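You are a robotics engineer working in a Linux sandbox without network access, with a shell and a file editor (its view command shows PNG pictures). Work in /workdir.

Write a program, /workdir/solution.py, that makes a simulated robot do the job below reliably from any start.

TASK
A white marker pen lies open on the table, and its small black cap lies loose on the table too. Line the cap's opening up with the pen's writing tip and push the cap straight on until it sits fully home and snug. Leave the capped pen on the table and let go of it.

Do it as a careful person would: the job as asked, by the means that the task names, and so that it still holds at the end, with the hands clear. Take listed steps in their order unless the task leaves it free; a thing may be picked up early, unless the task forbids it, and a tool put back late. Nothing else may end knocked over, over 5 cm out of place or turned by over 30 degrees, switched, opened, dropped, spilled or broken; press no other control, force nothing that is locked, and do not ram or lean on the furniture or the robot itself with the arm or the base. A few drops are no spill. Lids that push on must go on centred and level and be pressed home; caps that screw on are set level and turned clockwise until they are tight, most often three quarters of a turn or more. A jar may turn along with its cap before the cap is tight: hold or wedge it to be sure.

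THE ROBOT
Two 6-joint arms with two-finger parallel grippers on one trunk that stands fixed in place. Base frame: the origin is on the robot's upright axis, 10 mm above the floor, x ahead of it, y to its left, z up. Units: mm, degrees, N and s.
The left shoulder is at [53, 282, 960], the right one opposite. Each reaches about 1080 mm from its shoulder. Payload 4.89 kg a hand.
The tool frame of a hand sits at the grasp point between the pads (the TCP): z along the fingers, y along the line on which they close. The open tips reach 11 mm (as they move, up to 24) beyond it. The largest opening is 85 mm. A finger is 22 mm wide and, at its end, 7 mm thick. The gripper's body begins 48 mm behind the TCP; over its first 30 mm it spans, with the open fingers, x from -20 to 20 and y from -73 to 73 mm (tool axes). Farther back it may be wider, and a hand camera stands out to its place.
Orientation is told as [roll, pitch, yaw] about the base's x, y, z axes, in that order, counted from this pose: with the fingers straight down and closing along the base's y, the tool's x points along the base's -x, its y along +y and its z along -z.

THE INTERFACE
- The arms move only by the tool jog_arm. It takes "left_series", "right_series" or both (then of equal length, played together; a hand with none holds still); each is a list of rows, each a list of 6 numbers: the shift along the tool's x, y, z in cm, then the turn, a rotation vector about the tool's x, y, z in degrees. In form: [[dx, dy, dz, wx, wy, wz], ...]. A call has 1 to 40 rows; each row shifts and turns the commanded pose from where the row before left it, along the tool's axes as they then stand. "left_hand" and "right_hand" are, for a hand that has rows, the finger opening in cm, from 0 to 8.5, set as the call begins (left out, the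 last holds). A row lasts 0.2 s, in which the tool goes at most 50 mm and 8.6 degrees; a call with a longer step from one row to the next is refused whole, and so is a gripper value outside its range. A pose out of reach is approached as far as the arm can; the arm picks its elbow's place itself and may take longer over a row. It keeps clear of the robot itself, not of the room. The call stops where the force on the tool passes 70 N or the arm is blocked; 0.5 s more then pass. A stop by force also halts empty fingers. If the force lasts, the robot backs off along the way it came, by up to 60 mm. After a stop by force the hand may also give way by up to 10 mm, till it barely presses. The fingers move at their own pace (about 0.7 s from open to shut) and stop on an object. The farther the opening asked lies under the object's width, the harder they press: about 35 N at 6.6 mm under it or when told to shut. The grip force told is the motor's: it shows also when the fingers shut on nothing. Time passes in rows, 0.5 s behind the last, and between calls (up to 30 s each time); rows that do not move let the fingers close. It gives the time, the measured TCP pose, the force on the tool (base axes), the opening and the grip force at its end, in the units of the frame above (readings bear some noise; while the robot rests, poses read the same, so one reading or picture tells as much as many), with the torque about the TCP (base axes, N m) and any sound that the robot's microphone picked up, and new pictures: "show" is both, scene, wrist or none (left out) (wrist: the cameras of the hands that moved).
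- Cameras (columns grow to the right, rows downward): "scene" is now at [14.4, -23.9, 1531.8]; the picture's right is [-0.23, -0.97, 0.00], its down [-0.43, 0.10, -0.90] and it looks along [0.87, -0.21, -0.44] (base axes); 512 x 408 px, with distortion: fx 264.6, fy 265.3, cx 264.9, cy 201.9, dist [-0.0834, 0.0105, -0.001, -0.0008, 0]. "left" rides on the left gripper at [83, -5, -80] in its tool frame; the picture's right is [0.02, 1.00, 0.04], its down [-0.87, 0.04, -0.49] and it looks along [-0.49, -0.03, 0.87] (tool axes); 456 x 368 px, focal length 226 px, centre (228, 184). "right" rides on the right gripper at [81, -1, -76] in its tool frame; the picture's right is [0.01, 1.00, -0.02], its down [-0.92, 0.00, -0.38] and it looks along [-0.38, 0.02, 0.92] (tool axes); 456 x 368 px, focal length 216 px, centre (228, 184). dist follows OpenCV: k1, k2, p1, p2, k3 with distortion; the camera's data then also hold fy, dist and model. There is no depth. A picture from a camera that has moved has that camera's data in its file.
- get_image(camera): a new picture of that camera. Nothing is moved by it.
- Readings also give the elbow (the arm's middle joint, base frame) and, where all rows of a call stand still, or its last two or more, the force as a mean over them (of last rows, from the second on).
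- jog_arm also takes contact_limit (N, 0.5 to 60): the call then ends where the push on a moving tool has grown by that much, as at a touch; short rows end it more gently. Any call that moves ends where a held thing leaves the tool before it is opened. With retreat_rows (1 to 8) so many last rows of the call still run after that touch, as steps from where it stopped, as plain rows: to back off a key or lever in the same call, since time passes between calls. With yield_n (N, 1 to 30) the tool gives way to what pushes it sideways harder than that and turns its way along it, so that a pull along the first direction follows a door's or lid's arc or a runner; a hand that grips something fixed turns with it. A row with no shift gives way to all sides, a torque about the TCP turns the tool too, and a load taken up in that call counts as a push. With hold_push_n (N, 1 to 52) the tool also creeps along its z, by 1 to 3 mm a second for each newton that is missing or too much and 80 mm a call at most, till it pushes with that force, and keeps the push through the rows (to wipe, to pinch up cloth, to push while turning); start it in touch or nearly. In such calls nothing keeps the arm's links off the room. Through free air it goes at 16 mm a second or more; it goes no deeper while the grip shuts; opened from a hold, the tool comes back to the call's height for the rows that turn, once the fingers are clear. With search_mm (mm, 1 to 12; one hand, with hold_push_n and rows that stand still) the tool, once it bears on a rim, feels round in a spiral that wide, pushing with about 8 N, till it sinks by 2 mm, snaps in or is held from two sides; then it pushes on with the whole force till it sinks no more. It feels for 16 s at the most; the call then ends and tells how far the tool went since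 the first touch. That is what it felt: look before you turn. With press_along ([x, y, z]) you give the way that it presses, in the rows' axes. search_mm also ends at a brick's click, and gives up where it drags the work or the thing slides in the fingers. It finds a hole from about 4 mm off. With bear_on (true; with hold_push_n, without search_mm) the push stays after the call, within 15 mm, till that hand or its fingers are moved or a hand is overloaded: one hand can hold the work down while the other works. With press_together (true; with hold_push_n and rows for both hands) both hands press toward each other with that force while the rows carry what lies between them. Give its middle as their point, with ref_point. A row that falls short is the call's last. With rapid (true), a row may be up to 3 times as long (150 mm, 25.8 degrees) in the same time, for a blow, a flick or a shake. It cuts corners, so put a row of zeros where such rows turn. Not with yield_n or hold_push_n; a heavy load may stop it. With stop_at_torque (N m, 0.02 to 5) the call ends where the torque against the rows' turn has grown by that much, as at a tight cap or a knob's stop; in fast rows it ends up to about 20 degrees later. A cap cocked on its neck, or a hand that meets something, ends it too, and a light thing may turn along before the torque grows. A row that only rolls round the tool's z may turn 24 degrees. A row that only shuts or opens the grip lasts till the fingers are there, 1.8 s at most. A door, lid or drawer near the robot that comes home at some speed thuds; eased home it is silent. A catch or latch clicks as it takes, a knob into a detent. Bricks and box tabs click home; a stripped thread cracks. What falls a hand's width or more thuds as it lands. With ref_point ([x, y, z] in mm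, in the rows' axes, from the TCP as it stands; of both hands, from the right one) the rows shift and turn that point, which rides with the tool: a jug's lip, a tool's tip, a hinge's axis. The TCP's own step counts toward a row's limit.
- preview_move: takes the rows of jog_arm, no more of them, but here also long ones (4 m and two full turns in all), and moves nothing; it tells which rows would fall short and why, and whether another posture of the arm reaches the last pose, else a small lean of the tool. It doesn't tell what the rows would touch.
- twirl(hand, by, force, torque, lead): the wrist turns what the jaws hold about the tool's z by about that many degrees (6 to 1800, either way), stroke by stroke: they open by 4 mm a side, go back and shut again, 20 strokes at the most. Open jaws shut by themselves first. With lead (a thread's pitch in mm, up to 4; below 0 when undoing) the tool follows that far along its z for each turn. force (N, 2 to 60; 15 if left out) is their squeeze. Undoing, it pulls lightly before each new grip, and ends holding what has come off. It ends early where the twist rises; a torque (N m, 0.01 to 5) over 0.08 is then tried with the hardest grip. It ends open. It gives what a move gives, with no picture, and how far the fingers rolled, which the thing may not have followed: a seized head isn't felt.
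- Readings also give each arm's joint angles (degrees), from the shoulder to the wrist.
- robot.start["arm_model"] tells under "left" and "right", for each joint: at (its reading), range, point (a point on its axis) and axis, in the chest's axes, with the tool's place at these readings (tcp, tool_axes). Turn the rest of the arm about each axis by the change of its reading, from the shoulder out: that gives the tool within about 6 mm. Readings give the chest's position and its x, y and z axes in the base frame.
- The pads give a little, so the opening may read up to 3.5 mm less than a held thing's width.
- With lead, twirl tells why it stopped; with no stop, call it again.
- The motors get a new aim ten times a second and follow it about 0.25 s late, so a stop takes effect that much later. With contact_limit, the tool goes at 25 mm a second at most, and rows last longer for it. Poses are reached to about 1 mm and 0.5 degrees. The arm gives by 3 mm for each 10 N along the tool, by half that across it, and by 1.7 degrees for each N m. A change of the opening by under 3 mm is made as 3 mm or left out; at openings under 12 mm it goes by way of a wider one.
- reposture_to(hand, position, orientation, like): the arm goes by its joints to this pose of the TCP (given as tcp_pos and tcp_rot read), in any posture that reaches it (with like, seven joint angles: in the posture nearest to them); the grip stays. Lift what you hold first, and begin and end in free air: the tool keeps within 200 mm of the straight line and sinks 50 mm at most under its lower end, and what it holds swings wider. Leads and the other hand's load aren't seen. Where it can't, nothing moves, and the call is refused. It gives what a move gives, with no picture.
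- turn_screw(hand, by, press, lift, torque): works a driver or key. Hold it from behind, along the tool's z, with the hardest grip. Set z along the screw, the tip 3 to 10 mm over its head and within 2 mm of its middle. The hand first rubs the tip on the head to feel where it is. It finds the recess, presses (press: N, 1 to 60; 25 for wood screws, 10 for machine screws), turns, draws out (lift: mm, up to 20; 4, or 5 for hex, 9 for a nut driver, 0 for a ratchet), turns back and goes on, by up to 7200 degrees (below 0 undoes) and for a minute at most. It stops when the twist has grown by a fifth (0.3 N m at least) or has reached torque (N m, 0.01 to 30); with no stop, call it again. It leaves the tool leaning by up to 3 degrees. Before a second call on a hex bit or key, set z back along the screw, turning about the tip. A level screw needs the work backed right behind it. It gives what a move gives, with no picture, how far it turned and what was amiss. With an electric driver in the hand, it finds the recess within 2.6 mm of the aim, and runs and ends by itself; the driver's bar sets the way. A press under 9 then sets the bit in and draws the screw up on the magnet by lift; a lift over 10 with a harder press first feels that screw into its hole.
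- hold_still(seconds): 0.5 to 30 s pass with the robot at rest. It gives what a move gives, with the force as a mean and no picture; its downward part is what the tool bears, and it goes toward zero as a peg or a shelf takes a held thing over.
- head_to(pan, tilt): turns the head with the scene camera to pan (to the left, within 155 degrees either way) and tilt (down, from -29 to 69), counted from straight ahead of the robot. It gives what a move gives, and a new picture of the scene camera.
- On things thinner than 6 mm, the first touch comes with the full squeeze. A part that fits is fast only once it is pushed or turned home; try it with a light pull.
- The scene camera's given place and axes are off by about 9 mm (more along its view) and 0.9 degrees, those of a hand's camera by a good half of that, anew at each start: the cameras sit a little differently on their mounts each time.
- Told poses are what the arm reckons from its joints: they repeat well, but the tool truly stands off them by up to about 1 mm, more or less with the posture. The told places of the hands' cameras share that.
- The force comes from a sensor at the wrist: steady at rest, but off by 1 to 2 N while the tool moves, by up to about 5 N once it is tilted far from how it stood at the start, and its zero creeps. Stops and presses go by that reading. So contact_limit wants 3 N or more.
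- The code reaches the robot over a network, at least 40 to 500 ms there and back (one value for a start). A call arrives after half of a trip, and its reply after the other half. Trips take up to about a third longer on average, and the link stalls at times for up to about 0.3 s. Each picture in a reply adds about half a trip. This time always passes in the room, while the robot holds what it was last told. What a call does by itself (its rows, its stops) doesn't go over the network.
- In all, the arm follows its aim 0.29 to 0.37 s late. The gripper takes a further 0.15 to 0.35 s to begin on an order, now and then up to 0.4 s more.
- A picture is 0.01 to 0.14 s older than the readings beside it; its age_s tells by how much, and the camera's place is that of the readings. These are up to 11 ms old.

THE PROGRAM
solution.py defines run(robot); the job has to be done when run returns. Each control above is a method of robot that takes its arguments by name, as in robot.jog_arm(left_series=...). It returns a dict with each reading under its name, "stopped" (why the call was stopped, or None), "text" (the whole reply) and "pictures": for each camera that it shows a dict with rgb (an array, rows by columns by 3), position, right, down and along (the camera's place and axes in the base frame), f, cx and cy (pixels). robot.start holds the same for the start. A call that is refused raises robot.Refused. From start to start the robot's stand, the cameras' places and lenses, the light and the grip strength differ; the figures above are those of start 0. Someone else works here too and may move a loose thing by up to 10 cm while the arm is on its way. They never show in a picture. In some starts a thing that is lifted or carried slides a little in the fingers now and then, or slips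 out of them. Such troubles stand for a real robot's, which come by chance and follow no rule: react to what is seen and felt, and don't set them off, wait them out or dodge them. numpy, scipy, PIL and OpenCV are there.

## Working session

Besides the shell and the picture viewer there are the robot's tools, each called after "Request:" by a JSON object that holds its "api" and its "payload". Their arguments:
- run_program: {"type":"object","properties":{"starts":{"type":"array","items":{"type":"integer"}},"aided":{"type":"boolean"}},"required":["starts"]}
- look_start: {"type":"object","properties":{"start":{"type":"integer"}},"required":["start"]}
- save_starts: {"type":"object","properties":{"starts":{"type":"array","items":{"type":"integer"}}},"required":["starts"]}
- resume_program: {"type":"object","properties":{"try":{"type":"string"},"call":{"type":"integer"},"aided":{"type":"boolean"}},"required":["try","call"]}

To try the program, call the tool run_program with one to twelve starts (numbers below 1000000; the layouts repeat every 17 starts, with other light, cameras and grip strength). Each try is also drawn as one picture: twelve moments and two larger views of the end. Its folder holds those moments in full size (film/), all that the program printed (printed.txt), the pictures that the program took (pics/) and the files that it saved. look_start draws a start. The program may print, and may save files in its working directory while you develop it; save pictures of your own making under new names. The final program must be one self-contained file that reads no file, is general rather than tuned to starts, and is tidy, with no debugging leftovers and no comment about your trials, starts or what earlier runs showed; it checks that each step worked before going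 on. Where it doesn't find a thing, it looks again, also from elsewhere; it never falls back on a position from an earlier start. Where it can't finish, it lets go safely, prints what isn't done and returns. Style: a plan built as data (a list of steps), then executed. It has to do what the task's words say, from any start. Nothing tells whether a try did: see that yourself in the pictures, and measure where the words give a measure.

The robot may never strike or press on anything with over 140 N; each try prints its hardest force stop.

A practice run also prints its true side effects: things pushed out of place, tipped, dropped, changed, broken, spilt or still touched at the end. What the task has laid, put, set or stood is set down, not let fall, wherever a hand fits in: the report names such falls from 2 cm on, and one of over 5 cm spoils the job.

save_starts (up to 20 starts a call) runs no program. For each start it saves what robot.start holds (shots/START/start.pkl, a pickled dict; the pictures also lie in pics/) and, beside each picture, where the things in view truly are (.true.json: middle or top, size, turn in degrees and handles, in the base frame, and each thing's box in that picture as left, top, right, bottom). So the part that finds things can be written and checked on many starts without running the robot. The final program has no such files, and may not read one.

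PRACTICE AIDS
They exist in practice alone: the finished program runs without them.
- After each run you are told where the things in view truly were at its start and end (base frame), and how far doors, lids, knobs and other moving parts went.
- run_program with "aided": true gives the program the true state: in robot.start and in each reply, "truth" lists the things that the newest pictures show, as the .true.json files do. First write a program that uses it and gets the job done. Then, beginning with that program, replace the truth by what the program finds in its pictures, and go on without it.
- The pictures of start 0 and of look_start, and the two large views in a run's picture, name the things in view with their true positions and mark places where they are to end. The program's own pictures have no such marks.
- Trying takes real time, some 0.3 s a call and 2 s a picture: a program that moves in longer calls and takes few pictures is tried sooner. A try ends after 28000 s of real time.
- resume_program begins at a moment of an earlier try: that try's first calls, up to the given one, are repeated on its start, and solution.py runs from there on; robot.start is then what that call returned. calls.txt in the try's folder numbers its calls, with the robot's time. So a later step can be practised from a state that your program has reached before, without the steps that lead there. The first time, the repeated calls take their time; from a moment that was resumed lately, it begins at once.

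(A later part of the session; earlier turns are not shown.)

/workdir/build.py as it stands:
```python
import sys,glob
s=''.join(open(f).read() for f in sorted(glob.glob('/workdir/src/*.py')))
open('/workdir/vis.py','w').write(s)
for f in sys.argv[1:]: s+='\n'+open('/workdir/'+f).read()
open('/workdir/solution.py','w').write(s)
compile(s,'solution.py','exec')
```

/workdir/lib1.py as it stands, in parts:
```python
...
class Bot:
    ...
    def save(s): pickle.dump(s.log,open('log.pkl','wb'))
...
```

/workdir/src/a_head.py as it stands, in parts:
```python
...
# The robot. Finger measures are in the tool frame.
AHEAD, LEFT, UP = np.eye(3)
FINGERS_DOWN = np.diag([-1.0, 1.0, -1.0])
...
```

View /tmp/ends.png

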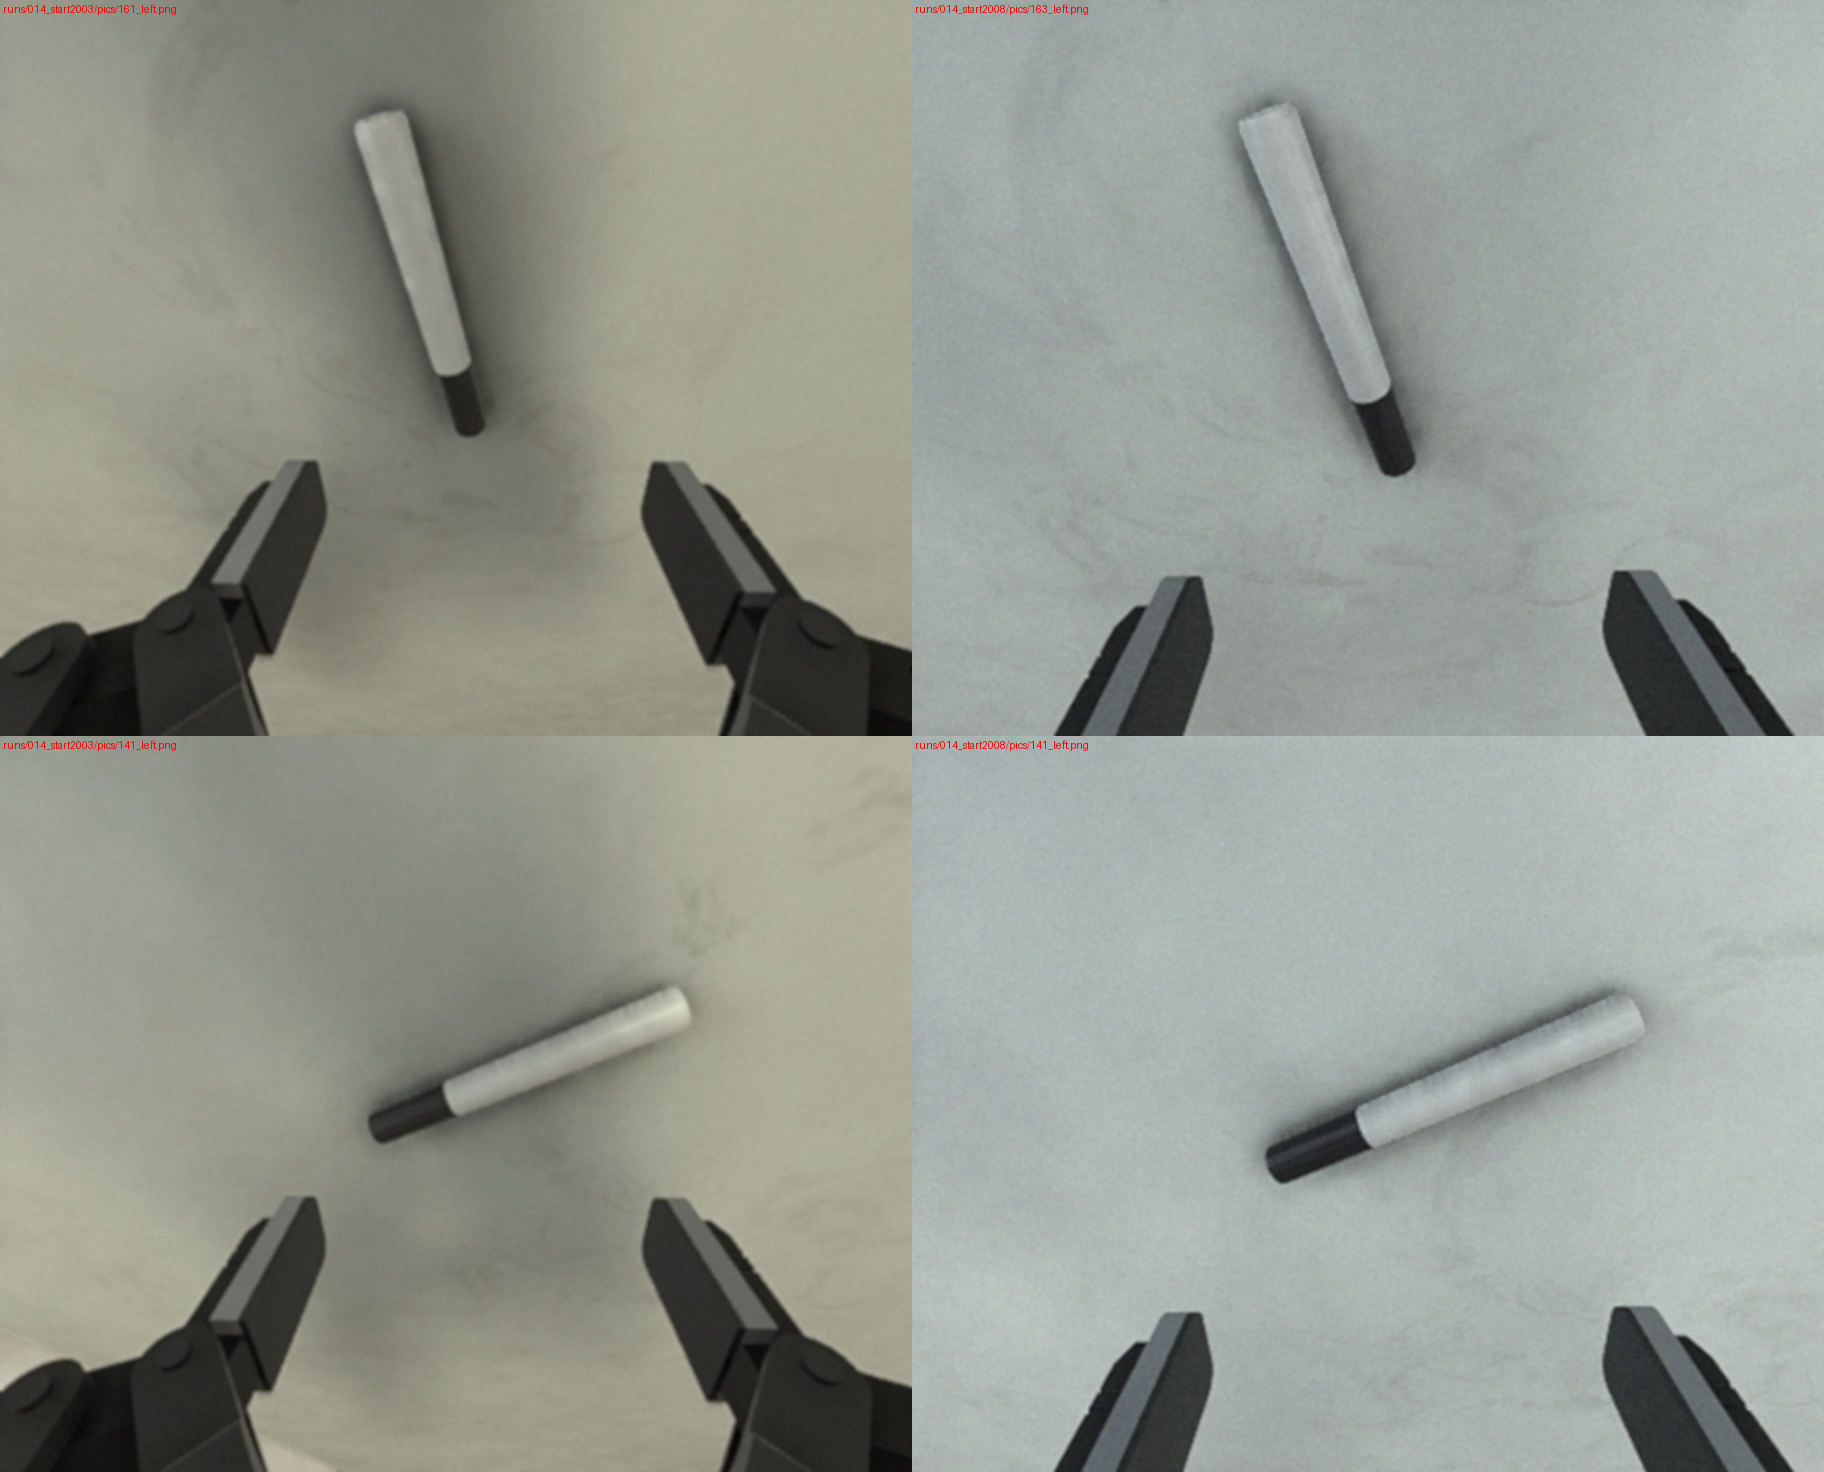

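```bash
cd /workdir && grep -n "AHEAD" src/*.py; sed -i 's/^AHEAD, LEFT, UP = np.eye(3)$/LEFT, UP = np.eye(3)[1:]/' src/a_head.py && python build.py && diff solution.py runs/014_start2003/solution.py; python -m pyflakes solution.py 2>&1 | head; grep -i -n "snap\|heard" runs/014_start2003/calls.txt runs/014_start2008/calls.txt | head; head -5 runs/014_start2003/calls.txt; tail -2 runs/014_start2003/calls.txt; ls shots | wc -l; python - <<'E'
import glob,json
for f in sorted(glob.glob('shots/*/pics/000_scene.true.json')+glob.glob('shots/*/*scene*.true.json'))[:40]:
    d=json.load(open(f))
    print(f, str(d)[:420])
E
```

```text
src/a_head.py:28:AHEAD, LEFT, UP = np.eye(3)
28c28
< LEFT, UP = np.eye(3)[1:]
---
> AHEAD, LEFT, UP = np.eye(3)
python3.13: No module named pyflakes
1 2.2 s jog_arm
2 2.4 s get_image
3 4.7 s jog_arm
4 4.8 s get_image
5 6.2 s head_to
132 278.4 s jog_arm
133 281.7 s jog_arm
60
shots/0/pics/000_scene.true.json {'time_s': 0.0, 'things': [{'name': 'marker pen', 'centre': [894.0, 56.0, 798.0], 'size': [16.0, 16.0, 123.0], 'yaw': -95.0, 'tilt': 90, 'foot_top_z': [789.0, 807.0], 'box': [190, 259, 196, 280]}, {'name': 'marker cap', 'centre': [812.0, -149.0, 810.0], 'size': [16.0, 16.0, 40.0], 'yaw': -159.0, 'tilt': 0, 'foot_top_z': [790.0, 830.0], 'box': [243, 267, 247, 277]}]}
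shots/1/pics/000_scene.true.json {'time_s': 0.0, 'things': [{'name': 'marker pen', 'centre': [856.0, 30.0, 814.0], 'size': [16.0, 16.0, 123.0], 'yaw': -92.0, 'tilt': 90, 'foot_top_z': [805.0, 823.0], 'box': [236, 152, 241, 174]}, {'name': 'marker cap', 'centre': [782.0, -156.0, 826.0], 'size': [16.0, 16.0, 40.0], 'yaw': -134.0, 'tilt': 0, 'foot_top_z': [806.0, 846.0], 'box': [288, 164, 293, 175]}]}
shots/10/pics/000_scene.true.json {'time_s': 0.0, 'things': [{'name': 'marker pen', 'centre': [881.0, 17.0, 814.0], 'size': [16.0, 16.0, 123.0], 'yaw': -97.0, 'tilt': 90, 'foot_top_z': [805.0, 823.0], 'box': [253, 240, 259, 256]}, {'name': 'marker cap', 'centre': [798.0, -160.0, 826.0], 'size': [16.0, 16.0, 40.0], 'yaw': 117.0, 'tilt': 0, 'foot_top_z': [806.0, 846.0], 'box': [290, 253, 294, 261]}]}
shots/100/pics/000_scene.true.json {'time_s': 0.0, 'things': [{'name': 'marker pen', 'centre': [873.0, 47.0, 805.0], 'size': [16.0, 16.0, 123.0], 'yaw': -95.0, 'tilt': 90, 'foot_top_z': [796.0, 814.0], 'box': [171, 256, 175, 275]}, {'name': 'marker cap', 'centre': [802.0, -137.0, 817.0], 'size': [16.0, 16.0, 40.0], 'yaw': 161.0, 'tilt': 0, 'foot_top_z': [797.0, 837.0], 'box': [213, 259, 217, 267]}]}
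shots/101/pics/000_scene.true.json {'time_s': 0.0, 'things': [{'name': 'marker pen', 'centre': [879.0, 77.0, 816.0], 'size': [16.0, 16.0, 123.0], 'yaw': -92.0, 'tilt': 90, 'foot_top_z': [807.0, 826.0], 'box': [184, 222, 189, 243]}, {'name': 'marker cap', 'centre': [801.0, -129.0, 828.0], 'size': [16.0, 16.0, 40.0], 'yaw': 127.0, 'tilt': 0, 'foot_top_z': [808.0, 848.0], 'box': [237, 228, 241, 239]}]}
shots/102/pics/000_scene.true.json {'time_s': 0.0, 'things': [{'name': 'marker pen', 'centre': [894.0, 56.0, 798.0], 'size': [16.0, 16.0, 123.0], 'yaw': -95.0, 'tilt': 90, 'foot_top_z': [789.0, 807.0], 'box': [216, 205, 222, 226]}, {'name': 'marker cap', 'centre': [812.0, -148.0, 810.0], 'size': [16.0, 16.0, 40.0], 'yaw': -159.0, 'tilt': 0, 'foot_top_z': [790.0, 830.0], 'box': [272, 215, 276, 226]}]}
shots/103/pics/000_scene.true.json {'time_s': 0.0, 'things': [{'name': 'marker pen', 'centre': [856.0, 30.0, 814.0], 'size': [16.0, 16.0, 123.0], 'yaw': -92.0, 'tilt': 90, 'foot_top_z': [805.0, 823.0], 'box': [229, 243, 234, 263]}, {'name': 'marker cap', 'centre': [782.0, -156.0, 826.0], 'size': [16.0, 16.0, 40.0], 'yaw': -134.0, 'tilt': 0, 'foot_top_z': [806.0, 846.0], 'box': [275, 255, 280, 266]}]}
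shots/104/pics/000_scene.true.json {'time_s': 0.0, 'things': [{'name': 'marker pen', 'centre': [894.0, 7.0, 809.0], 'size': [16.0, 16.0, 123.0], 'yaw': -94.0, 'tilt': 90, 'foot_top_z': [800.0, 818.0], 'box': [163, 187, 168, 209]}, {'name': 'marker cap', 'centre': [806.0, -191.0, 821.0], 'size': [16.0, 16.0, 40.0], 'yaw': 127.0, 'tilt': 0, 'foot_top_z': [801.0, 841.0], 'box': [221, 193, 225, 204]}]}
shots/105/pics/000_scene.true.json {'time_s': 0.0, 'things': [{'name': 'marker pen', 'centre': [862.0, 223.0, 804.0], 'size': [16.0, 16.0, 123.0], 'yaw': -85.0, 'tilt': 90, 'foot_top_z': [795.0, 813.0], 'box': [286, 136, 294, 156]}, {'name': 'marker cap', 'centre': [823.0, 13.0, 816.0], 'size': [16.0, 16.0, 40.0], 'yaw': 126.0, 'tilt': 0, 'foot_top_z': [796.0, 836.0], 'box': [339, 155, 345, 167]}]}
shots/106/pics/000_scene.true.json {'time_s': 0.0, 'things': [{'name': 'marker pen', 'centre': [862.0, -24.0, 808.0], 'size': [16.0, 16.0, 123.0], 'yaw': -97.0, 'tilt': 90, 'foot_top_z': [799.0, 817.0], 'box': [174, 139, 181, 158]}, {'name': 'marker cap', 'centre': [787.0, -206.0, 820.0], 'size': [16.0, 16.0, 40.0], 'yaw': -159.0, 'tilt': 0, 'foot_top_z': [800.0, 840.0], 'box': [219, 140, 223, 149]}]}
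shots/107/pics/000_scene.true.json {'time_s': 0.0, 'things': [{'name': 'marker pen', 'centre': [840.0, 183.0, 807.0], 'size': [16.0, 16.0, 123.0], 'yaw': -87.0, 'tilt': 90, 'foot_top_z': [798.0, 816.0], 'box': [231, 140, 239, 161]}, {'name': 'marker cap', 'centre': [802.0, -13.0, 819.0], 'size': [16.0, 16.0, 40.0], 'yaw': -146.0, 'tilt': 0, 'foot_top_z': [799.0, 839.0], 'box': [283, 154, 289, 165]}]}
shots/108/pics/000_scene.true.json {'time_s': 0.0, 'things': [{'name': 'marker pen', 'centre': [862.0, 108.0, 800.0], 'size': [16.0, 16.0, 123.0], 'yaw': -93.0, 'tilt': 90, 'foot_top_z': [791.0, 809.0], 'box': [260, 148, 266, 165]}, {'name': 'marker cap', 'centre': [779.0, -84.0, 812.0], 'size': [16.0, 16.0, 40.0], 'yaw': 159.0, 'tilt': 0, 'foot_top_z': [792.0, 832.0], 'box': [303, 163, 307, 172]}]}
shots/109/pics/000_scene.true.json {'time_s': 0.0, 'things': [{'name': 'marker pen', 'centre': [880.0, 109.0, 802.0], 'size': [16.0, 16.0, 123.0], 'yaw': -88.0, 'tilt': 90, 'foot_top_z': [793.0, 811.0], 'box': [280, 228, 287, 247]}, {'name': 'marker cap', 'centre': [823.0, -88.0, 814.0], 'size': [16.0, 16.0, 40.0], 'yaw': 153.0, 'tilt': 0, 'foot_top_z': [794.0, 834.0], 'box': [329, 245, 334, 255]}]}
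shots/11/pics/000_scene.true.json {'time_s': 0.0, 'things': [{'name': 'marker pen', 'centre': [886.0, 75.0, 816.0], 'size': [16.0, 16.0, 123.0], 'yaw': -93.0, 'tilt': 90, 'foot_top_z': [807.0, 825.0], 'box': [232, 259, 239, 283]}, {'name': 'marker cap', 'centre': [822.0, -125.0, 828.0], 'size': [16.0, 16.0, 40.0], 'yaw': -155.0, 'tilt': 0, 'foot_top_z': [808.0, 848.0], 'box': [290, 272, 295, 283]}]}
shots/110/pics/000_scene.true.json {'time_s': 0.0, 'things': [{'name': 'marker pen', 'centre': [899.0, 40.0, 806.0], 'size': [16.0, 16.0, 123.0], 'yaw': -91.0, 'tilt': 90, 'foot_top_z': [797.0, 816.0], 'box': [243, 234, 247, 251]}, {'name': 'marker cap', 'centre': [837.0, -174.0, 818.0], 'size': [16.0, 16.0, 40.0], 'yaw': 174.0, 'tilt': 0, 'foot_top_z': [798.0, 838.0], 'box': [288, 243, 292, 251]}]}
shots/111/pics/000_scene.true.json {'time_s': 0.0, 'things': [{'name': 'marker pen', 'centre': [845.0, 38.0, 816.0], 'size': [16.0, 16.0, 123.0], 'yaw': -95.0, 'tilt': 90, 'foot_top_z': [807.0, 825.0], 'box': [164, 175, 170, 199]}, {'name': 'marker cap', 'centre': [772.0, -151.0, 828.0], 'size': [16.0, 16.0, 40.0], 'yaw': 168.0, 'tilt': 0, 'foot_top_z': [808.0, 848.0], 'box': [222, 181, 227, 193]}]}
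shots/112/pics/000_scene.true.json {'time_s': 0.0, 'things': [{'name': 'marker pen', 'centre': [881.0, 17.0, 814.0], 'size': [16.0, 16.0, 123.0], 'yaw': -97.0, 'tilt': 90, 'foot_top_z': [805.0, 823.0], 'box': [253, 204, 261, 225]}, {'name': 'marker cap', 'centre': [798.0, -160.0, 826.0], 'size': [16.0, 16.0, 40.0], 'yaw': 117.0, 'tilt': 0, 'foot_top_z': [806.0, 846.0], 'box': [303, 222, 309, 234]}]}
shots/113/pics/000_scene.true.json {'time_s': 0.0, 'things': [{'name': 'marker pen', 'centre': [886.0, 75.0, 816.0], 'size': [16.0, 16.0, 123.0], 'yaw': -93.0, 'tilt': 90, 'foot_top_z': [807.0, 825.0], 'box': [237, 140, 242, 156]}, {'name': 'marker cap', 'centre': [822.0, -125.0, 828.0], 'size': [16.0, 16.0, 40.0], 'yaw': -155.0, 'tilt': 0, 'foot_top_z': [808.0, 848.0], 'box': [281, 147, 286, 156]}]}
shots/114/pics/000_scene.true.json {'time_s': 0.0, 'things': [{'name': 'marker pen', 'centre': [880.0, 112.0, 799.0], 'size': [16.0, 16.0, 123.0], 'yaw': -88.0, 'tilt': 90, 'foot_top_z': [790.0, 808.0], 'box': [266, 207, 272, 227]}, {'name': 'marker cap', 'centre': [829.0, -84.0, 811.0], 'size': [16.0, 16.0, 40.0], 'yaw': 176.0, 'tilt': 0, 'foot_top_z': [791.0, 831.0], 'box': [317, 222, 323, 233]}]}
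shots/115/pics/000_scene.true.json {'time_s': 0.0, 'things': [{'name': 'marker pen', 'centre': [893.0, 49.0, 803.0], 'size': [16.0, 16.0, 123.0], 'yaw': -91.0, 'tilt': 90, 'foot_top_z': [794.0, 813.0], 'box': [269, 167, 273, 184]}]}
shots/116/pics/000_scene.true.json {'time_s': 0.0, 'things': [{'name': 'marker pen', 'centre': [844.0, 45.0, 814.0], 'size': [16.0, 16.0, 123.0], 'yaw': -95.0, 'tilt': 90, 'foot_top_z': [805.0, 823.0], 'box': [240, 141, 247, 161]}, {'name': 'marker cap', 'centre': [758.0, -160.0, 826.0], 'size': [16.0, 16.0, 40.0], 'yaw': -127.0, 'tilt': 0, 'foot_top_z': [806.0, 846.0], 'box': [291, 159, 297, 169]}]}
shots/117/pics/000_scene.true.json {'time_s': 0.0, 'things': [{'name': 'marker pen', 'centre': [873.0, 47.0, 805.0], 'size': [16.0, 16.0, 123.0], 'yaw': -95.0, 'tilt': 90, 'foot_top_z': [796.0, 814.0], 'box': [170, 245, 176, 268]}, {'name': 'marker cap', 'centre': [802.0, -137.0, 817.0], 'size': [16.0, 16.0, 40.0], 'yaw': 161.0, 'tilt': 0, 'foot_top_z': [797.0, 837.0], 'box': [222, 252, 228, 263]}]}
shots/118/pics/000_scene.true.json {'time_s': 0.0, 'things': [{'name': 'marker pen', 'centre': [879.0, 77.0, 816.0], 'size': [16.0, 16.0, 123.0], 'yaw': -92.0, 'tilt': 90, 'foot_top_z': [807.0, 826.0], 'box': [184, 170, 187, 188]}, {'name': 'marker cap', 'centre': [801.0, -129.0, 828.0], 'size': [16.0, 16.0, 40.0], 'yaw': 127.0, 'tilt': 0, 'foot_top_z': [808.0, 848.0], 'box': [231, 174, 235, 183]}]}
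shots/119/pics/000_scene.true.json {'time_s': 0.0, 'things': [{'name': 'marker pen', 'centre': [894.0, 56.0, 798.0], 'size': [16.0, 16.0, 123.0], 'yaw': -95.0, 'tilt': 90, 'foot_top_z': [789.0, 807.0], 'box': [260, 262, 266, 281]}, {'name': 'marker cap', 'centre': [812.0, -148.0, 810.0], 'size': [16.0, 16.0, 40.0], 'yaw': -159.0, 'tilt': 0, 'foot_top_z': [790.0, 830.0], 'box': [308, 277, 313, 286]}]}
shots/12/pics/000_scene.true.json {'time_s': 0.0, 'things': [{'name': 'marker pen', 'centre': [880.0, 112.0, 799.0], 'size': [16.0, 16.0, 123.0], 'yaw': -88.0, 'tilt': 90, 'foot_top_z': [790.0, 808.0], 'box': [170, 261, 174, 283]}, {'name': 'marker cap', 'centre': [829.0, -84.0, 811.0], 'size': [16.0, 16.0, 40.0], 'yaw': 176.0, 'tilt': 0, 'foot_top_z': [791.0, 831.0], 'box': [220, 265, 224, 275]}]}
shots/120/pics/000_scene.true.json {'time_s': 0.0, 'things': [{'name': 'marker pen', 'centre': [856.0, 30.0, 814.0], 'size': [16.0, 16.0, 123.0], 'yaw': -92.0, 'tilt': 90, 'foot_top_z': [805.0, 823.0], 'box': [280, 252, 286, 269]}, {'name': 'marker cap', 'centre': [782.0, -156.0, 826.0], 'size': [16.0, 16.0, 40.0], 'yaw': -134.0, 'tilt': 0, 'foot_top_z': [806.0, 846.0], 'box': [322, 268, 327, 277]}]}
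shots/121/pics/000_scene.true.json {'time_s': 0.0, 'things': [{'name': 'marker pen', 'centre': [894.0, 7.0, 809.0], 'size': [16.0, 16.0, 123.0], 'yaw': -94.0, 'tilt': 90, 'foot_top_z': [800.0, 818.0], 'box': [250, 162, 256, 181]}, {'name': 'marker cap', 'centre': [806.0, -191.0, 821.0], 'size': [16.0, 16.0, 40.0], 'yaw': 127.0, 'tilt': 0, 'foot_top_z': [801.0, 841.0], 'box': [300, 177, 305, 188]}]}
shots/122/pics/000_scene.true.json {'time_s': 0.0, 'things': [{'name': 'marker pen', 'centre': [862.0, 222.0, 804.0], 'size': [16.0, 16.0, 123.0], 'yaw': -85.0, 'tilt': 90, 'foot_top_z': [795.0, 813.0], 'box': [190, 180, 196, 202]}]}
shots/123/pics/000_scene.true.json {'time_s': 0.0, 'things': [{'name': 'marker pen', 'centre': [862.0, -24.0, 808.0], 'size': [16.0, 16.0, 123.0], 'yaw': -97.0, 'tilt': 90, 'foot_top_z': [799.0, 817.0], 'box': [194, 238, 198, 256]}, {'name': 'marker cap', 'centre': [787.0, -206.0, 820.0], 'size': [16.0, 16.0, 40.0], 'yaw': -159.0, 'tilt': 0, 'foot_top_z': [800.0, 840.0], 'box': [234, 239, 238, 248]}]}
shots/124/pics/000_scene.true.json {'time_s': 0.0, 'things': [{'name': 'marker pen', 'centre': [840.0, 183.0, 807.0], 'size': [16.0, 16.0, 123.0], 'yaw': -87.0, 'tilt': 90, 'foot_top_z': [798.0, 816.0], 'box': [282, 122, 291, 145]}, {'name': 'marker cap', 'centre': [802.0, -13.0, 819.0], 'size': [16.0, 16.0, 40.0], 'yaw': -146.0, 'tilt': 0, 'foot_top_z': [799.0, 839.0], 'box': [337, 140, 344, 153]}]}
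shots/125/pics/000_scene.true.json {'time_s': 0.0, 'things': [{'name': 'marker pen', 'centre': [862.0, 108.0, 800.0], 'size': [16.0, 16.0, 123.0], 'yaw': -93.0, 'tilt': 90, 'foot_top_z': [791.0, 809.0], 'box': [202, 140, 208, 163]}, {'name': 'marker cap', 'centre': [779.0, -84.0, 812.0], 'size': [16.0, 16.0, 40.0], 'yaw': 159.0, 'tilt': 0, 'foot_top_z': [792.0, 832.0], 'box': [258, 154, 263, 166]}]}
shots/126/pics/000_scene.true.json {'time_s': 0.0, 'things': [{'name': 'marker pen', 'centre': [880.0, 109.0, 802.0], 'size': [16.0, 16.0, 123.0], 'yaw': -88.0, 'tilt': 90, 'foot_top_z': [793.0, 811.0], 'box': [220, 139, 224, 155]}, {'name': 'marker cap', 'centre': [823.0, -88.0, 814.0], 'size': [16.0, 16.0, 40.0], 'yaw': 153.0, 'tilt': 0, 'foot_top_z': [794.0, 834.0], 'box': [261, 146, 265, 154]}]}
shots/127/pics/000_scene.true.json {'time_s': 0.0, 'things': [{'name': 'marker pen', 'centre': [899.0, 40.0, 806.0], 'size': [16.0, 16.0, 123.0], 'yaw': -91.0, 'tilt': 90, 'foot_top_z': [797.0, 816.0], 'box': [239, 181, 242, 200]}, {'name': 'marker cap', 'centre': [837.0, -174.0, 818.0], 'size': [16.0, 16.0, 40.0], 'yaw': 174.0, 'tilt': 0, 'foot_top_z': [798.0, 838.0], 'box': [289, 190, 293, 199]}]}
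shots/128/pics/000_scene.true.json {'time_s': 0.0, 'things': [{'name': 'marker pen', 'centre': [845.0, 38.0, 816.0], 'size': [16.0, 16.0, 123.0], 'yaw': -95.0, 'tilt': 90, 'foot_top_z': [807.0, 825.0], 'box': [210, 241, 216, 265]}, {'name': 'marker cap', 'centre': [772.0, -151.0, 828.0], 'size': [16.0, 16.0, 40.0], 'yaw': 168.0, 'tilt': 0, 'foot_top_z': [808.0, 848.0], 'box': [266, 253, 271, 264]}]}
shots/129/pics/000_scene.true.json {'time_s': 0.0, 'things': [{'name': 'marker pen', 'centre': [881.0, 17.0, 814.0], 'size': [16.0, 16.0, 123.0], 'yaw': -97.0, 'tilt': 90, 'foot_top_z': [805.0, 823.0], 'box': [252, 224, 258, 240]}, {'name': 'marker cap', 'centre': [798.0, -160.0, 826.0], 'size': [16.0, 16.0, 40.0], 'yaw': 117.0, 'tilt': 0, 'foot_top_z': [806.0, 846.0], 'box': [289, 237, 294, 245]}]}
shots/13/pics/000_scene.true.json {'time_s': 0.0, 'things': [{'name': 'marker pen', 'centre': [893.0, 49.0, 803.0], 'size': [16.0, 16.0, 123.0], 'yaw': -91.0, 'tilt': 90, 'foot_top_z': [794.0, 813.0], 'box': [243, 214, 247, 232]}, {'name': 'marker cap', 'centre': [821.0, -147.0, 815.0], 'size': [16.0, 16.0, 40.0], 'yaw': -132.0, 'tilt': 0, 'foot_top_z': [795.0, 835.0], 'box': [286, 224, 290, 233]}]}
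shots/130/pics/000_scene.true.json {'time_s': 0.0, 'things': [{'name': 'marker pen', 'centre': [886.0, 75.0, 816.0], 'size': [16.0, 16.0, 123.0], 'yaw': -93.0, 'tilt': 90, 'foot_top_z': [807.0, 825.0], 'box': [227, 190, 231, 206]}, {'name': 'marker cap', 'centre': [822.0, -125.0, 828.0], 'size': [16.0, 16.0, 40.0], 'yaw': -155.0, 'tilt': 0, 'foot_top_z': [808.0, 848.0]}]}
shots/131/pics/000_scene.true.json {'time_s': 0.0, 'things': [{'name': 'marker pen', 'centre': [880.0, 112.0, 799.0], 'size': [16.0, 16.0, 123.0], 'yaw': -88.0, 'tilt': 90, 'foot_top_z': [790.0, 808.0], 'box': [290, 158, 297, 175]}, {'name': 'marker cap', 'centre': [829.0, -84.0, 811.0], 'size': [16.0, 16.0, 40.0], 'yaw': 176.0, 'tilt': 0, 'foot_top_z': [791.0, 831.0], 'box': [333, 175, 339, 184]}]}
shots/132/pics/000_scene.true.json {'time_s': 0.0, 'things': [{'name': 'marker pen', 'centre': [893.0, 49.0, 803.0], 'size': [16.0, 16.0, 123.0], 'yaw': -91.0, 'tilt': 90, 'foot_top_z': [794.0, 813.0], 'box': [180, 166, 186, 183]}, {'name': 'marker cap', 'centre': [821.0, -147.0, 815.0], 'size': [16.0, 16.0, 40.0], 'yaw': -132.0, 'tilt': 0, 'foot_top_z': [795.0, 835.0], 'box': [221, 167, 225, 175]}]}
shots/133/pics/000_scene.true.json {'time_s': 0.0, 'things': [{'name': 'marker pen', 'centre': [844.0, 45.0, 814.0], 'size': [16.0, 16.0, 123.0], 'yaw': -95.0, 'tilt': 90, 'foot_top_z': [805.0, 823.0], 'box': [197, 141, 201, 157]}, {'name': 'marker cap', 'centre': [758.0, -160.0, 826.0], 'size': [16.0, 16.0, 40.0], 'yaw': -127.0, 'tilt': 0, 'foot_top_z': [806.0, 846.0], 'box': [241, 144, 244, 154]}]}
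```

Request:
{"api": "run_program", "payload": {"starts": [2013,2014,2015,2016,2017,2018,2019,2020,2021,2022,2023,2024]}}

```text
start 2013: the program ran to its end; ended at 270 s after 135 calls; force stops 0; side effects: none; picture: runs/015_start2013/film.png
truly, at the start (base frame, mm): marker pen middle [880.0, 109.0, 802.0], turned -88.0 degrees; marker cap middle [823.0, -88.0, 814.0], turned 153.0 degrees
truly, at the end (base frame, mm): marker pen middle [880.0, 109.0, 802.0], turned 91.0 degrees; marker cap middle [934.0, 110.0, 802.0], turned 91.0 degrees
Done: the cap is home and the pen lies on the table.

start 2014: the program ran to its end; ended at 340 s after 165 calls; force stops 0; side effects: none; picture: runs/015_start2014/film.png
truly, at the start (base frame, mm): marker pen middle [899.0, 40.0, 806.0], turned -91.0 degrees; marker cap middle [837.0, -174.0, 818.0], turned 174.0 degrees
truly, at the end (base frame, mm): marker pen middle [899.0, 40.0, 806.0], turned -91.0 degrees
Could not lay the cap on its side: the right hand did not arrive (stopped in row 18 (right hand): the held thing left the tool; the commanded pose is now the measured one).
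Done: the cap is home and the pen lies on the table.

start 2015: the program ran to its end; ended at 341 s after 150 calls; force stops 0; side effects: none; picture: runs/015_start2015/film.png
truly, at the start (base frame, mm): marker pen middle [845.0, 38.0, 816.0], turned -95.0 degrees; marker cap middle [772.0, -151.0, 828.0], turned 168.0 degrees
truly, at the end (base frame, mm): marker pen middle [844.0, 39.0, 816.0], turned -95.0 degrees
Done: the cap is home and the pen lies on the table.

start 2016: the program ran to its end; ended at 271 s after 133 calls; force stops 0; side effects: none; picture: runs/015_start2016/film.png
truly, at the start (base frame, mm): marker pen middle [881.0, 17.0, 814.0], turned -97.0 degrees; marker cap middle [798.0, -160.0, 826.0], turned 117.0 degrees
truly, at the end (base frame, mm): marker pen middle [879.0, 12.0, 814.0], turned 83.0 degrees
Done: the cap is home and the pen lies on the table.

start 2017: the program ran to its end; ended at 325 s after 139 calls; force stops 0; side effects: none; picture: runs/015_start2017/film.png
truly, at the start (base frame, mm): marker pen middle [886.0, 75.0, 816.0], turned -93.0 degrees; marker cap middle [822.0, -125.0, 828.0], turned -155.0 degrees
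truly, at the end (base frame, mm): marker pen middle [887.0, 75.0, 816.0], turned -92.0 degrees
Done: the cap is home and the pen lies on the table.

start 2018: the program ran to its end; ended at 287 s after 139 calls; force stops 0; side effects: none; picture: runs/015_start2018/film.png
truly, at the start (base frame, mm): marker pen middle [880.0, 112.0, 799.0], turned -88.0 degrees; marker cap middle [829.0, -84.0, 811.0], turned 176.0 degrees
truly, at the end (base frame, mm): marker pen middle [880.0, 110.0, 799.0], turned 92.0 degrees; marker cap middle [934.0, 112.0, 799.0], turned -88.0 degrees
Done: the cap is home and the pen lies on the table.

start 2019: the program ran to its end; ended at 282 s after 130 calls; force stops 0; side effects: none; picture: runs/015_start2019/film.png
truly, at the start (base frame, mm): marker pen middle [893.0, 49.0, 803.0], turned -91.0 degrees; marker cap middle [821.0, -147.0, 815.0], turned -132.0 degrees
truly, at the end (base frame, mm): marker pen middle [893.0, 50.0, 804.0], turned -91.0 degrees
Done: the cap is home and the pen lies on the table.

start 2020: the program ran to its end; ended at 781 s after 446 calls; force stops 0; side effects: none; picture: runs/015_start2020/film.png
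truly, at the start (base frame, mm): marker pen middle [844.0, 45.0, 814.0], turned -95.0 degrees; marker cap middle [758.0, -160.0, 826.0], turned -127.0 degrees
truly, at the end (base frame, mm): marker pen middle [844.0, 47.0, 814.0], turned -95.0 degrees
Could not press the cap home from both ends: the cap has not snapped home.
Could not press the cap home from both ends: the cap has not snapped home.
Done: the cap is home and the pen lies on the table.

start 2021: the program ran to its end; ended at 353 s after 189 calls; force stops 0; side effects: none; picture: runs/015_start2021/film.png
truly, at the start (base frame, mm): marker pen middle [873.0, 47.0, 805.0], turned -95.0 degrees; marker cap middle [802.0, -136.0, 817.0], turned 161.0 degrees
truly, at the end (base frame, mm): marker pen middle [871.0, 45.0, 805.0], turned 85.0 degrees
Done: the cap is home and the pen lies on the table.

start 2022: the program ran to its end; ended at 271 s after 123 calls; force stops 0; side effects: none; picture: runs/015_start2022/film.png
truly, at the start (base frame, mm): marker pen middle [879.0, 78.0, 816.0], turned -92.0 degrees; marker cap middle [801.0, -129.0, 828.0], turned 127.0 degrees
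truly, at the end (base frame, mm): marker pen middle [878.0, 77.0, 817.0], turned -93.0 degrees
Done: the cap is home and the pen lies on the table.

start 2023: the program ran to its end; ended at 302 s after 142 calls; force stops 0; side effects: none; picture: runs/015_start2023/film.png
truly, at the start (base frame, mm): marker pen middle [894.0, 56.0, 798.0], turned -95.0 degrees; marker cap middle [812.0, -148.0, 810.0], turned -159.0 degrees
truly, at the end (base frame, mm): marker pen middle [894.0, 56.0, 798.0], turned -94.0 degrees
Done: the cap is home and the pen lies on the table.

start 2024: the program ran to its end; ended at 315 s after 147 calls; force stops 0; side effects: none; picture: runs/015_start2024/film.png
truly, at the start (base frame, mm): marker pen middle [856.0, 30.0, 814.0], turned -92.0 degrees; marker cap middle [782.0, -156.0, 826.0], turned -134.0 degrees
truly, at the end (base frame, mm): marker pen middle [856.0, 30.0, 814.0], turned 89.0 degrees; marker cap middle [910.0, 29.0, 814.0], turned -91.0 degrees
Done: the cap is home and the pen lies on the table.
```

```bash
cd /workdir && cat > endcrop.py <<'E'
import sys,glob,json,numpy as np,cv2
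from PIL import Image, ImageDraw
import solution as S
# endcrop.py out which dirs... : rectified close-up of the shoulder
out=sys.argv[1]; which=int(sys.argv[2]); dirs=sum((sorted(glob.glob(g)) for g in sys.argv[3:]),[])
tiles=[]
for d in dirs:
    f=sorted(glob.glob(d+'/pics/*_left.png'))[which]
    im=np.array(Image.open(f).convert('RGB')); g=im.mean(2)
    sm=cv2.GaussianBlur(g,(0,0),1); m=np.uint8(sm<0.5*np.median(sm))
    n,l,st,c=cv2.connectedComponentsWithStats(m)
    k=[i for i in range(1,n) if 150<st[i,4]<3000 and st[i,1]+st[i,3]<360 and st[i,0]>3 and st[i,1]>3 and st[i,0]+st[i,2]<452]
    k=min(k,key=lambda i:np.linalg.norm(c[i]-(228,184))); x,y=c[k]
    t=Image.fromarray(im).crop((int(x-45),int(y-45),int(x+45),int(y+45))).resize((450,450),Image.BICUBIC)
    t=Image.fromarray((255*(np.array(t)/255.)**0.6).astype('uint8'))
    ImageDraw.Draw(t).text((3,3),f[5:],fill=(255,0,0)); tiles.append(t)
W=Image.new('RGB',(450*4,450*((len(tiles)+3)//4)))
for i,t in enumerate(tiles): W.paste(t,(450*(i%4),450*(i//4)))
W.save(out)
E
python endcrop.py /tmp/e1.png -2 'runs/015*'; ls runs/015_start2020/pics | grep png | tr '\n' ' '; cat dev_tail.py; cat show.py
```

```text
000_left.png 000_right.png 000_scene.png 002_left.png 004_right.png 005_scene.png 017_left.png 019_left.png 022_left.png 024_left.png 027_left.png 031_right.png 033_right.png 035_right.png 038_right.png 040_right.png 042_right.png 061_right.png 064_right.png 067_right.png 071_left.png 092_left.png 103_right.png 149_left.png 223_left.png 225_right.png 226_scene.png 228_left.png 231_left.png 283_left.png 353_left.png 355_right.png 356_scene.png 358_left.png 361_left.png 415_left.png 472_left.png 492_left.png 

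# ======== development wrapper
import pickle as _pk, time as _tm, traceback as _tb
np.set_printoptions(precision=1,suppress=True,linewidth=200)
_run=run
class _Spy:
    def __init__(s,r,f):
        s._r=r; s.start=r.start; s.Refused=r.Refused; s.log=[dict(r.start,tag='start',call='start')]; s.tag=''; s.f=f; s.job=None
    def __getattr__(s,n):
        fn=getattr(s._r,n)
        def call(**kw):
            o=fn(**kw); j=s.job
            s.log.append(dict(o,tag=s.tag,call=n,table=j and j.table,offs=j and {h.name:h.camera_offset.copy() for h in (j.left,j.right)}))
            h='left' if 'left_series' in kw or kw.get('camera')=='left' else 'right'
            ex=[l[:110] for l in o['text'].split('\n') if not l.startswith(('left_','right_','chest','head ','time','left joints','right joints'))]
            T={t['name']:t for t in o.get('truth',[])}
            tr=' '.join(f"{k[7:]} {t['centre']} y{t['yaw']} t{t['tilt']}" for k,t in T.items())
            if len(T)==2: tr+=' D%.1f'%np.linalg.norm(np.array(T['marker pen']['centre'])-T['marker cap']['centre'])
            g=lambda k:o.get(h+'_'+k)
            print(len(s.log)-1,o.get('time_s'),n[:3],h[0],g('tcp_pos'),g('tcp_rot'),'F',g('force'),'g',g('finger_gap'),g('grasp_force'),'L' if 'contact_limit' in kw else '',[e[:22] if 'changed by as much' in e else e for e in ex] or '',tr.replace('.0',''),file=s.f)
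            return o
        return call
def run(robot):
    with open('out.txt','w') as f:
        spy=_Spy(robot,f)
        def wrapstep(st):
            a=st.action
            def act(job):
                spy.job=job; spy.tag=a.__name__; print('==',st.name,file=f)
                try: a(job)
                except Exception as e: print('!!',repr(e),file=f); raise
                finally: print('   ->',job.table,job.pen,job.cap,job.left.camera_offset,job.right.camera_offset,job.cap_fast,file=f)
            st.action=act
        old=[st.action for st in PLAN]
        for st in PLAN: wrapstep(st)
        t=_tm.process_time()
        try: _run(spy)
        finally:
            for st,a in zip(PLAN,old): st.action=a
            _pk.dump(spy.log,open('log.pkl','wb'))
            sn=[(o['tag'],round(float(np.linalg.norm(o['right_force'])))) for o in spy.log if 'heard' in o['text']]
            print('calls',len(spy.log),'cpu',round(_tm.process_time()-t),'heard',sn)
import sys,re
# show.py dir from to [width]
L=open(sys.argv[1]+'/out.txt').read().split('\n')
a,b=int(sys.argv[2]),int(sys.argv[3]); n=0
for l in L:
    m=re.match(r'(\d+) ',l)
    if m: n=int(m.group(1))
    if a<=n<=b and ' None get' not in l:
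        l=l.replace('array','').replace('np.float64','').replace(', ',' ').replace('  ',' ')
        l=re.sub(r'(\d\.\d)\d+',r'\1',l)
        print(l[:230])
```

View /tmp/e1.png

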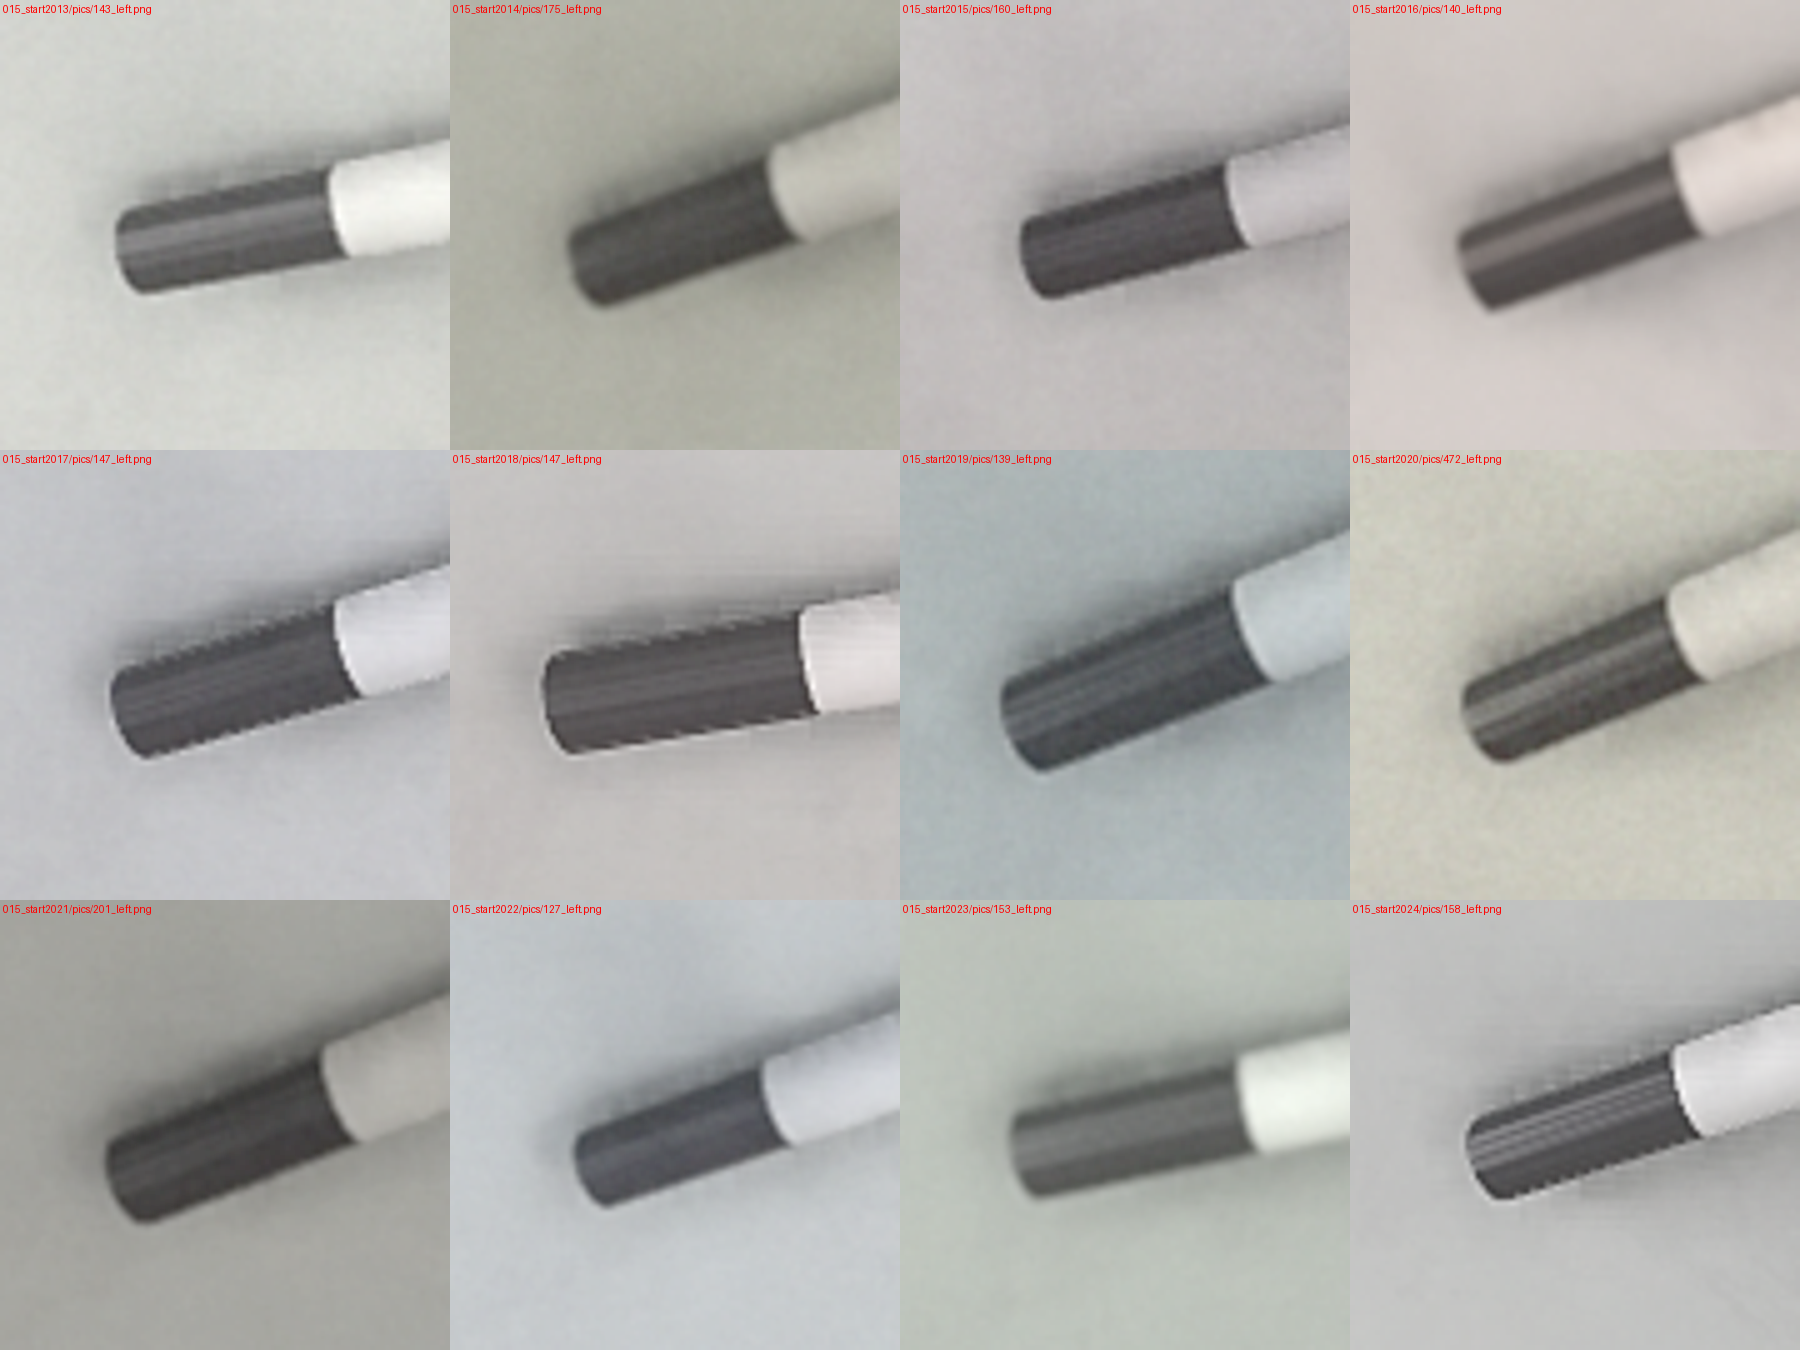

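View /workdir/runs/015_start2020/film.png

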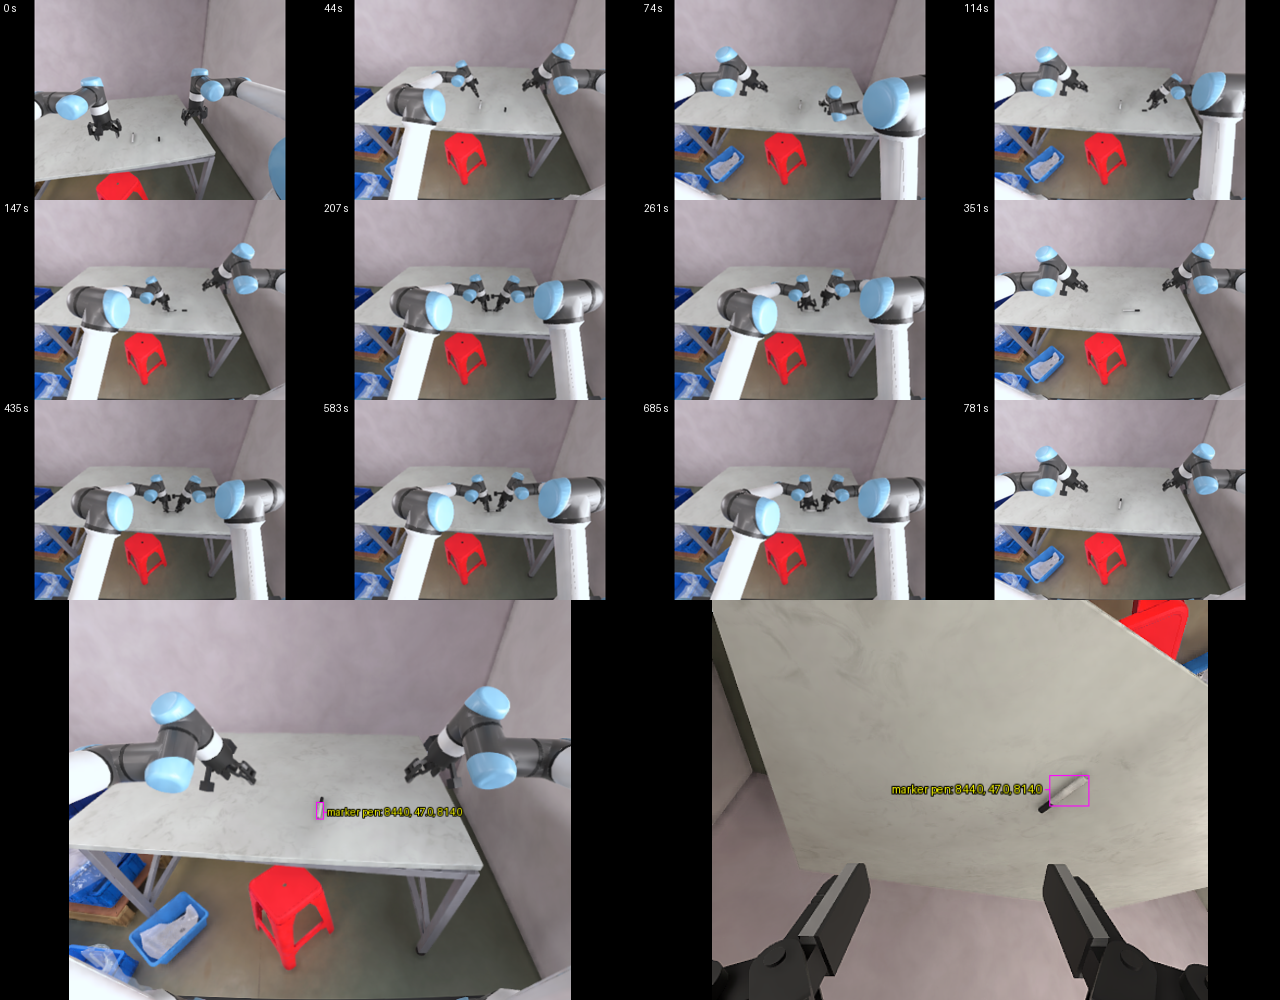

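```bash
cd /workdir && cp solution.py final_v2.py && python build.py dev_tail.py && tail -3 solution.py
```

```text
            _pk.dump(spy.log,open('log.pkl','wb'))
            sn=[(o['tag'],round(float(np.linalg.norm(o['right_force'])))) for o in spy.log if 'heard' in o['text']]
            print('calls',len(spy.log),'cpu',round(_tm.process_time()-t),'heard',sn)
```

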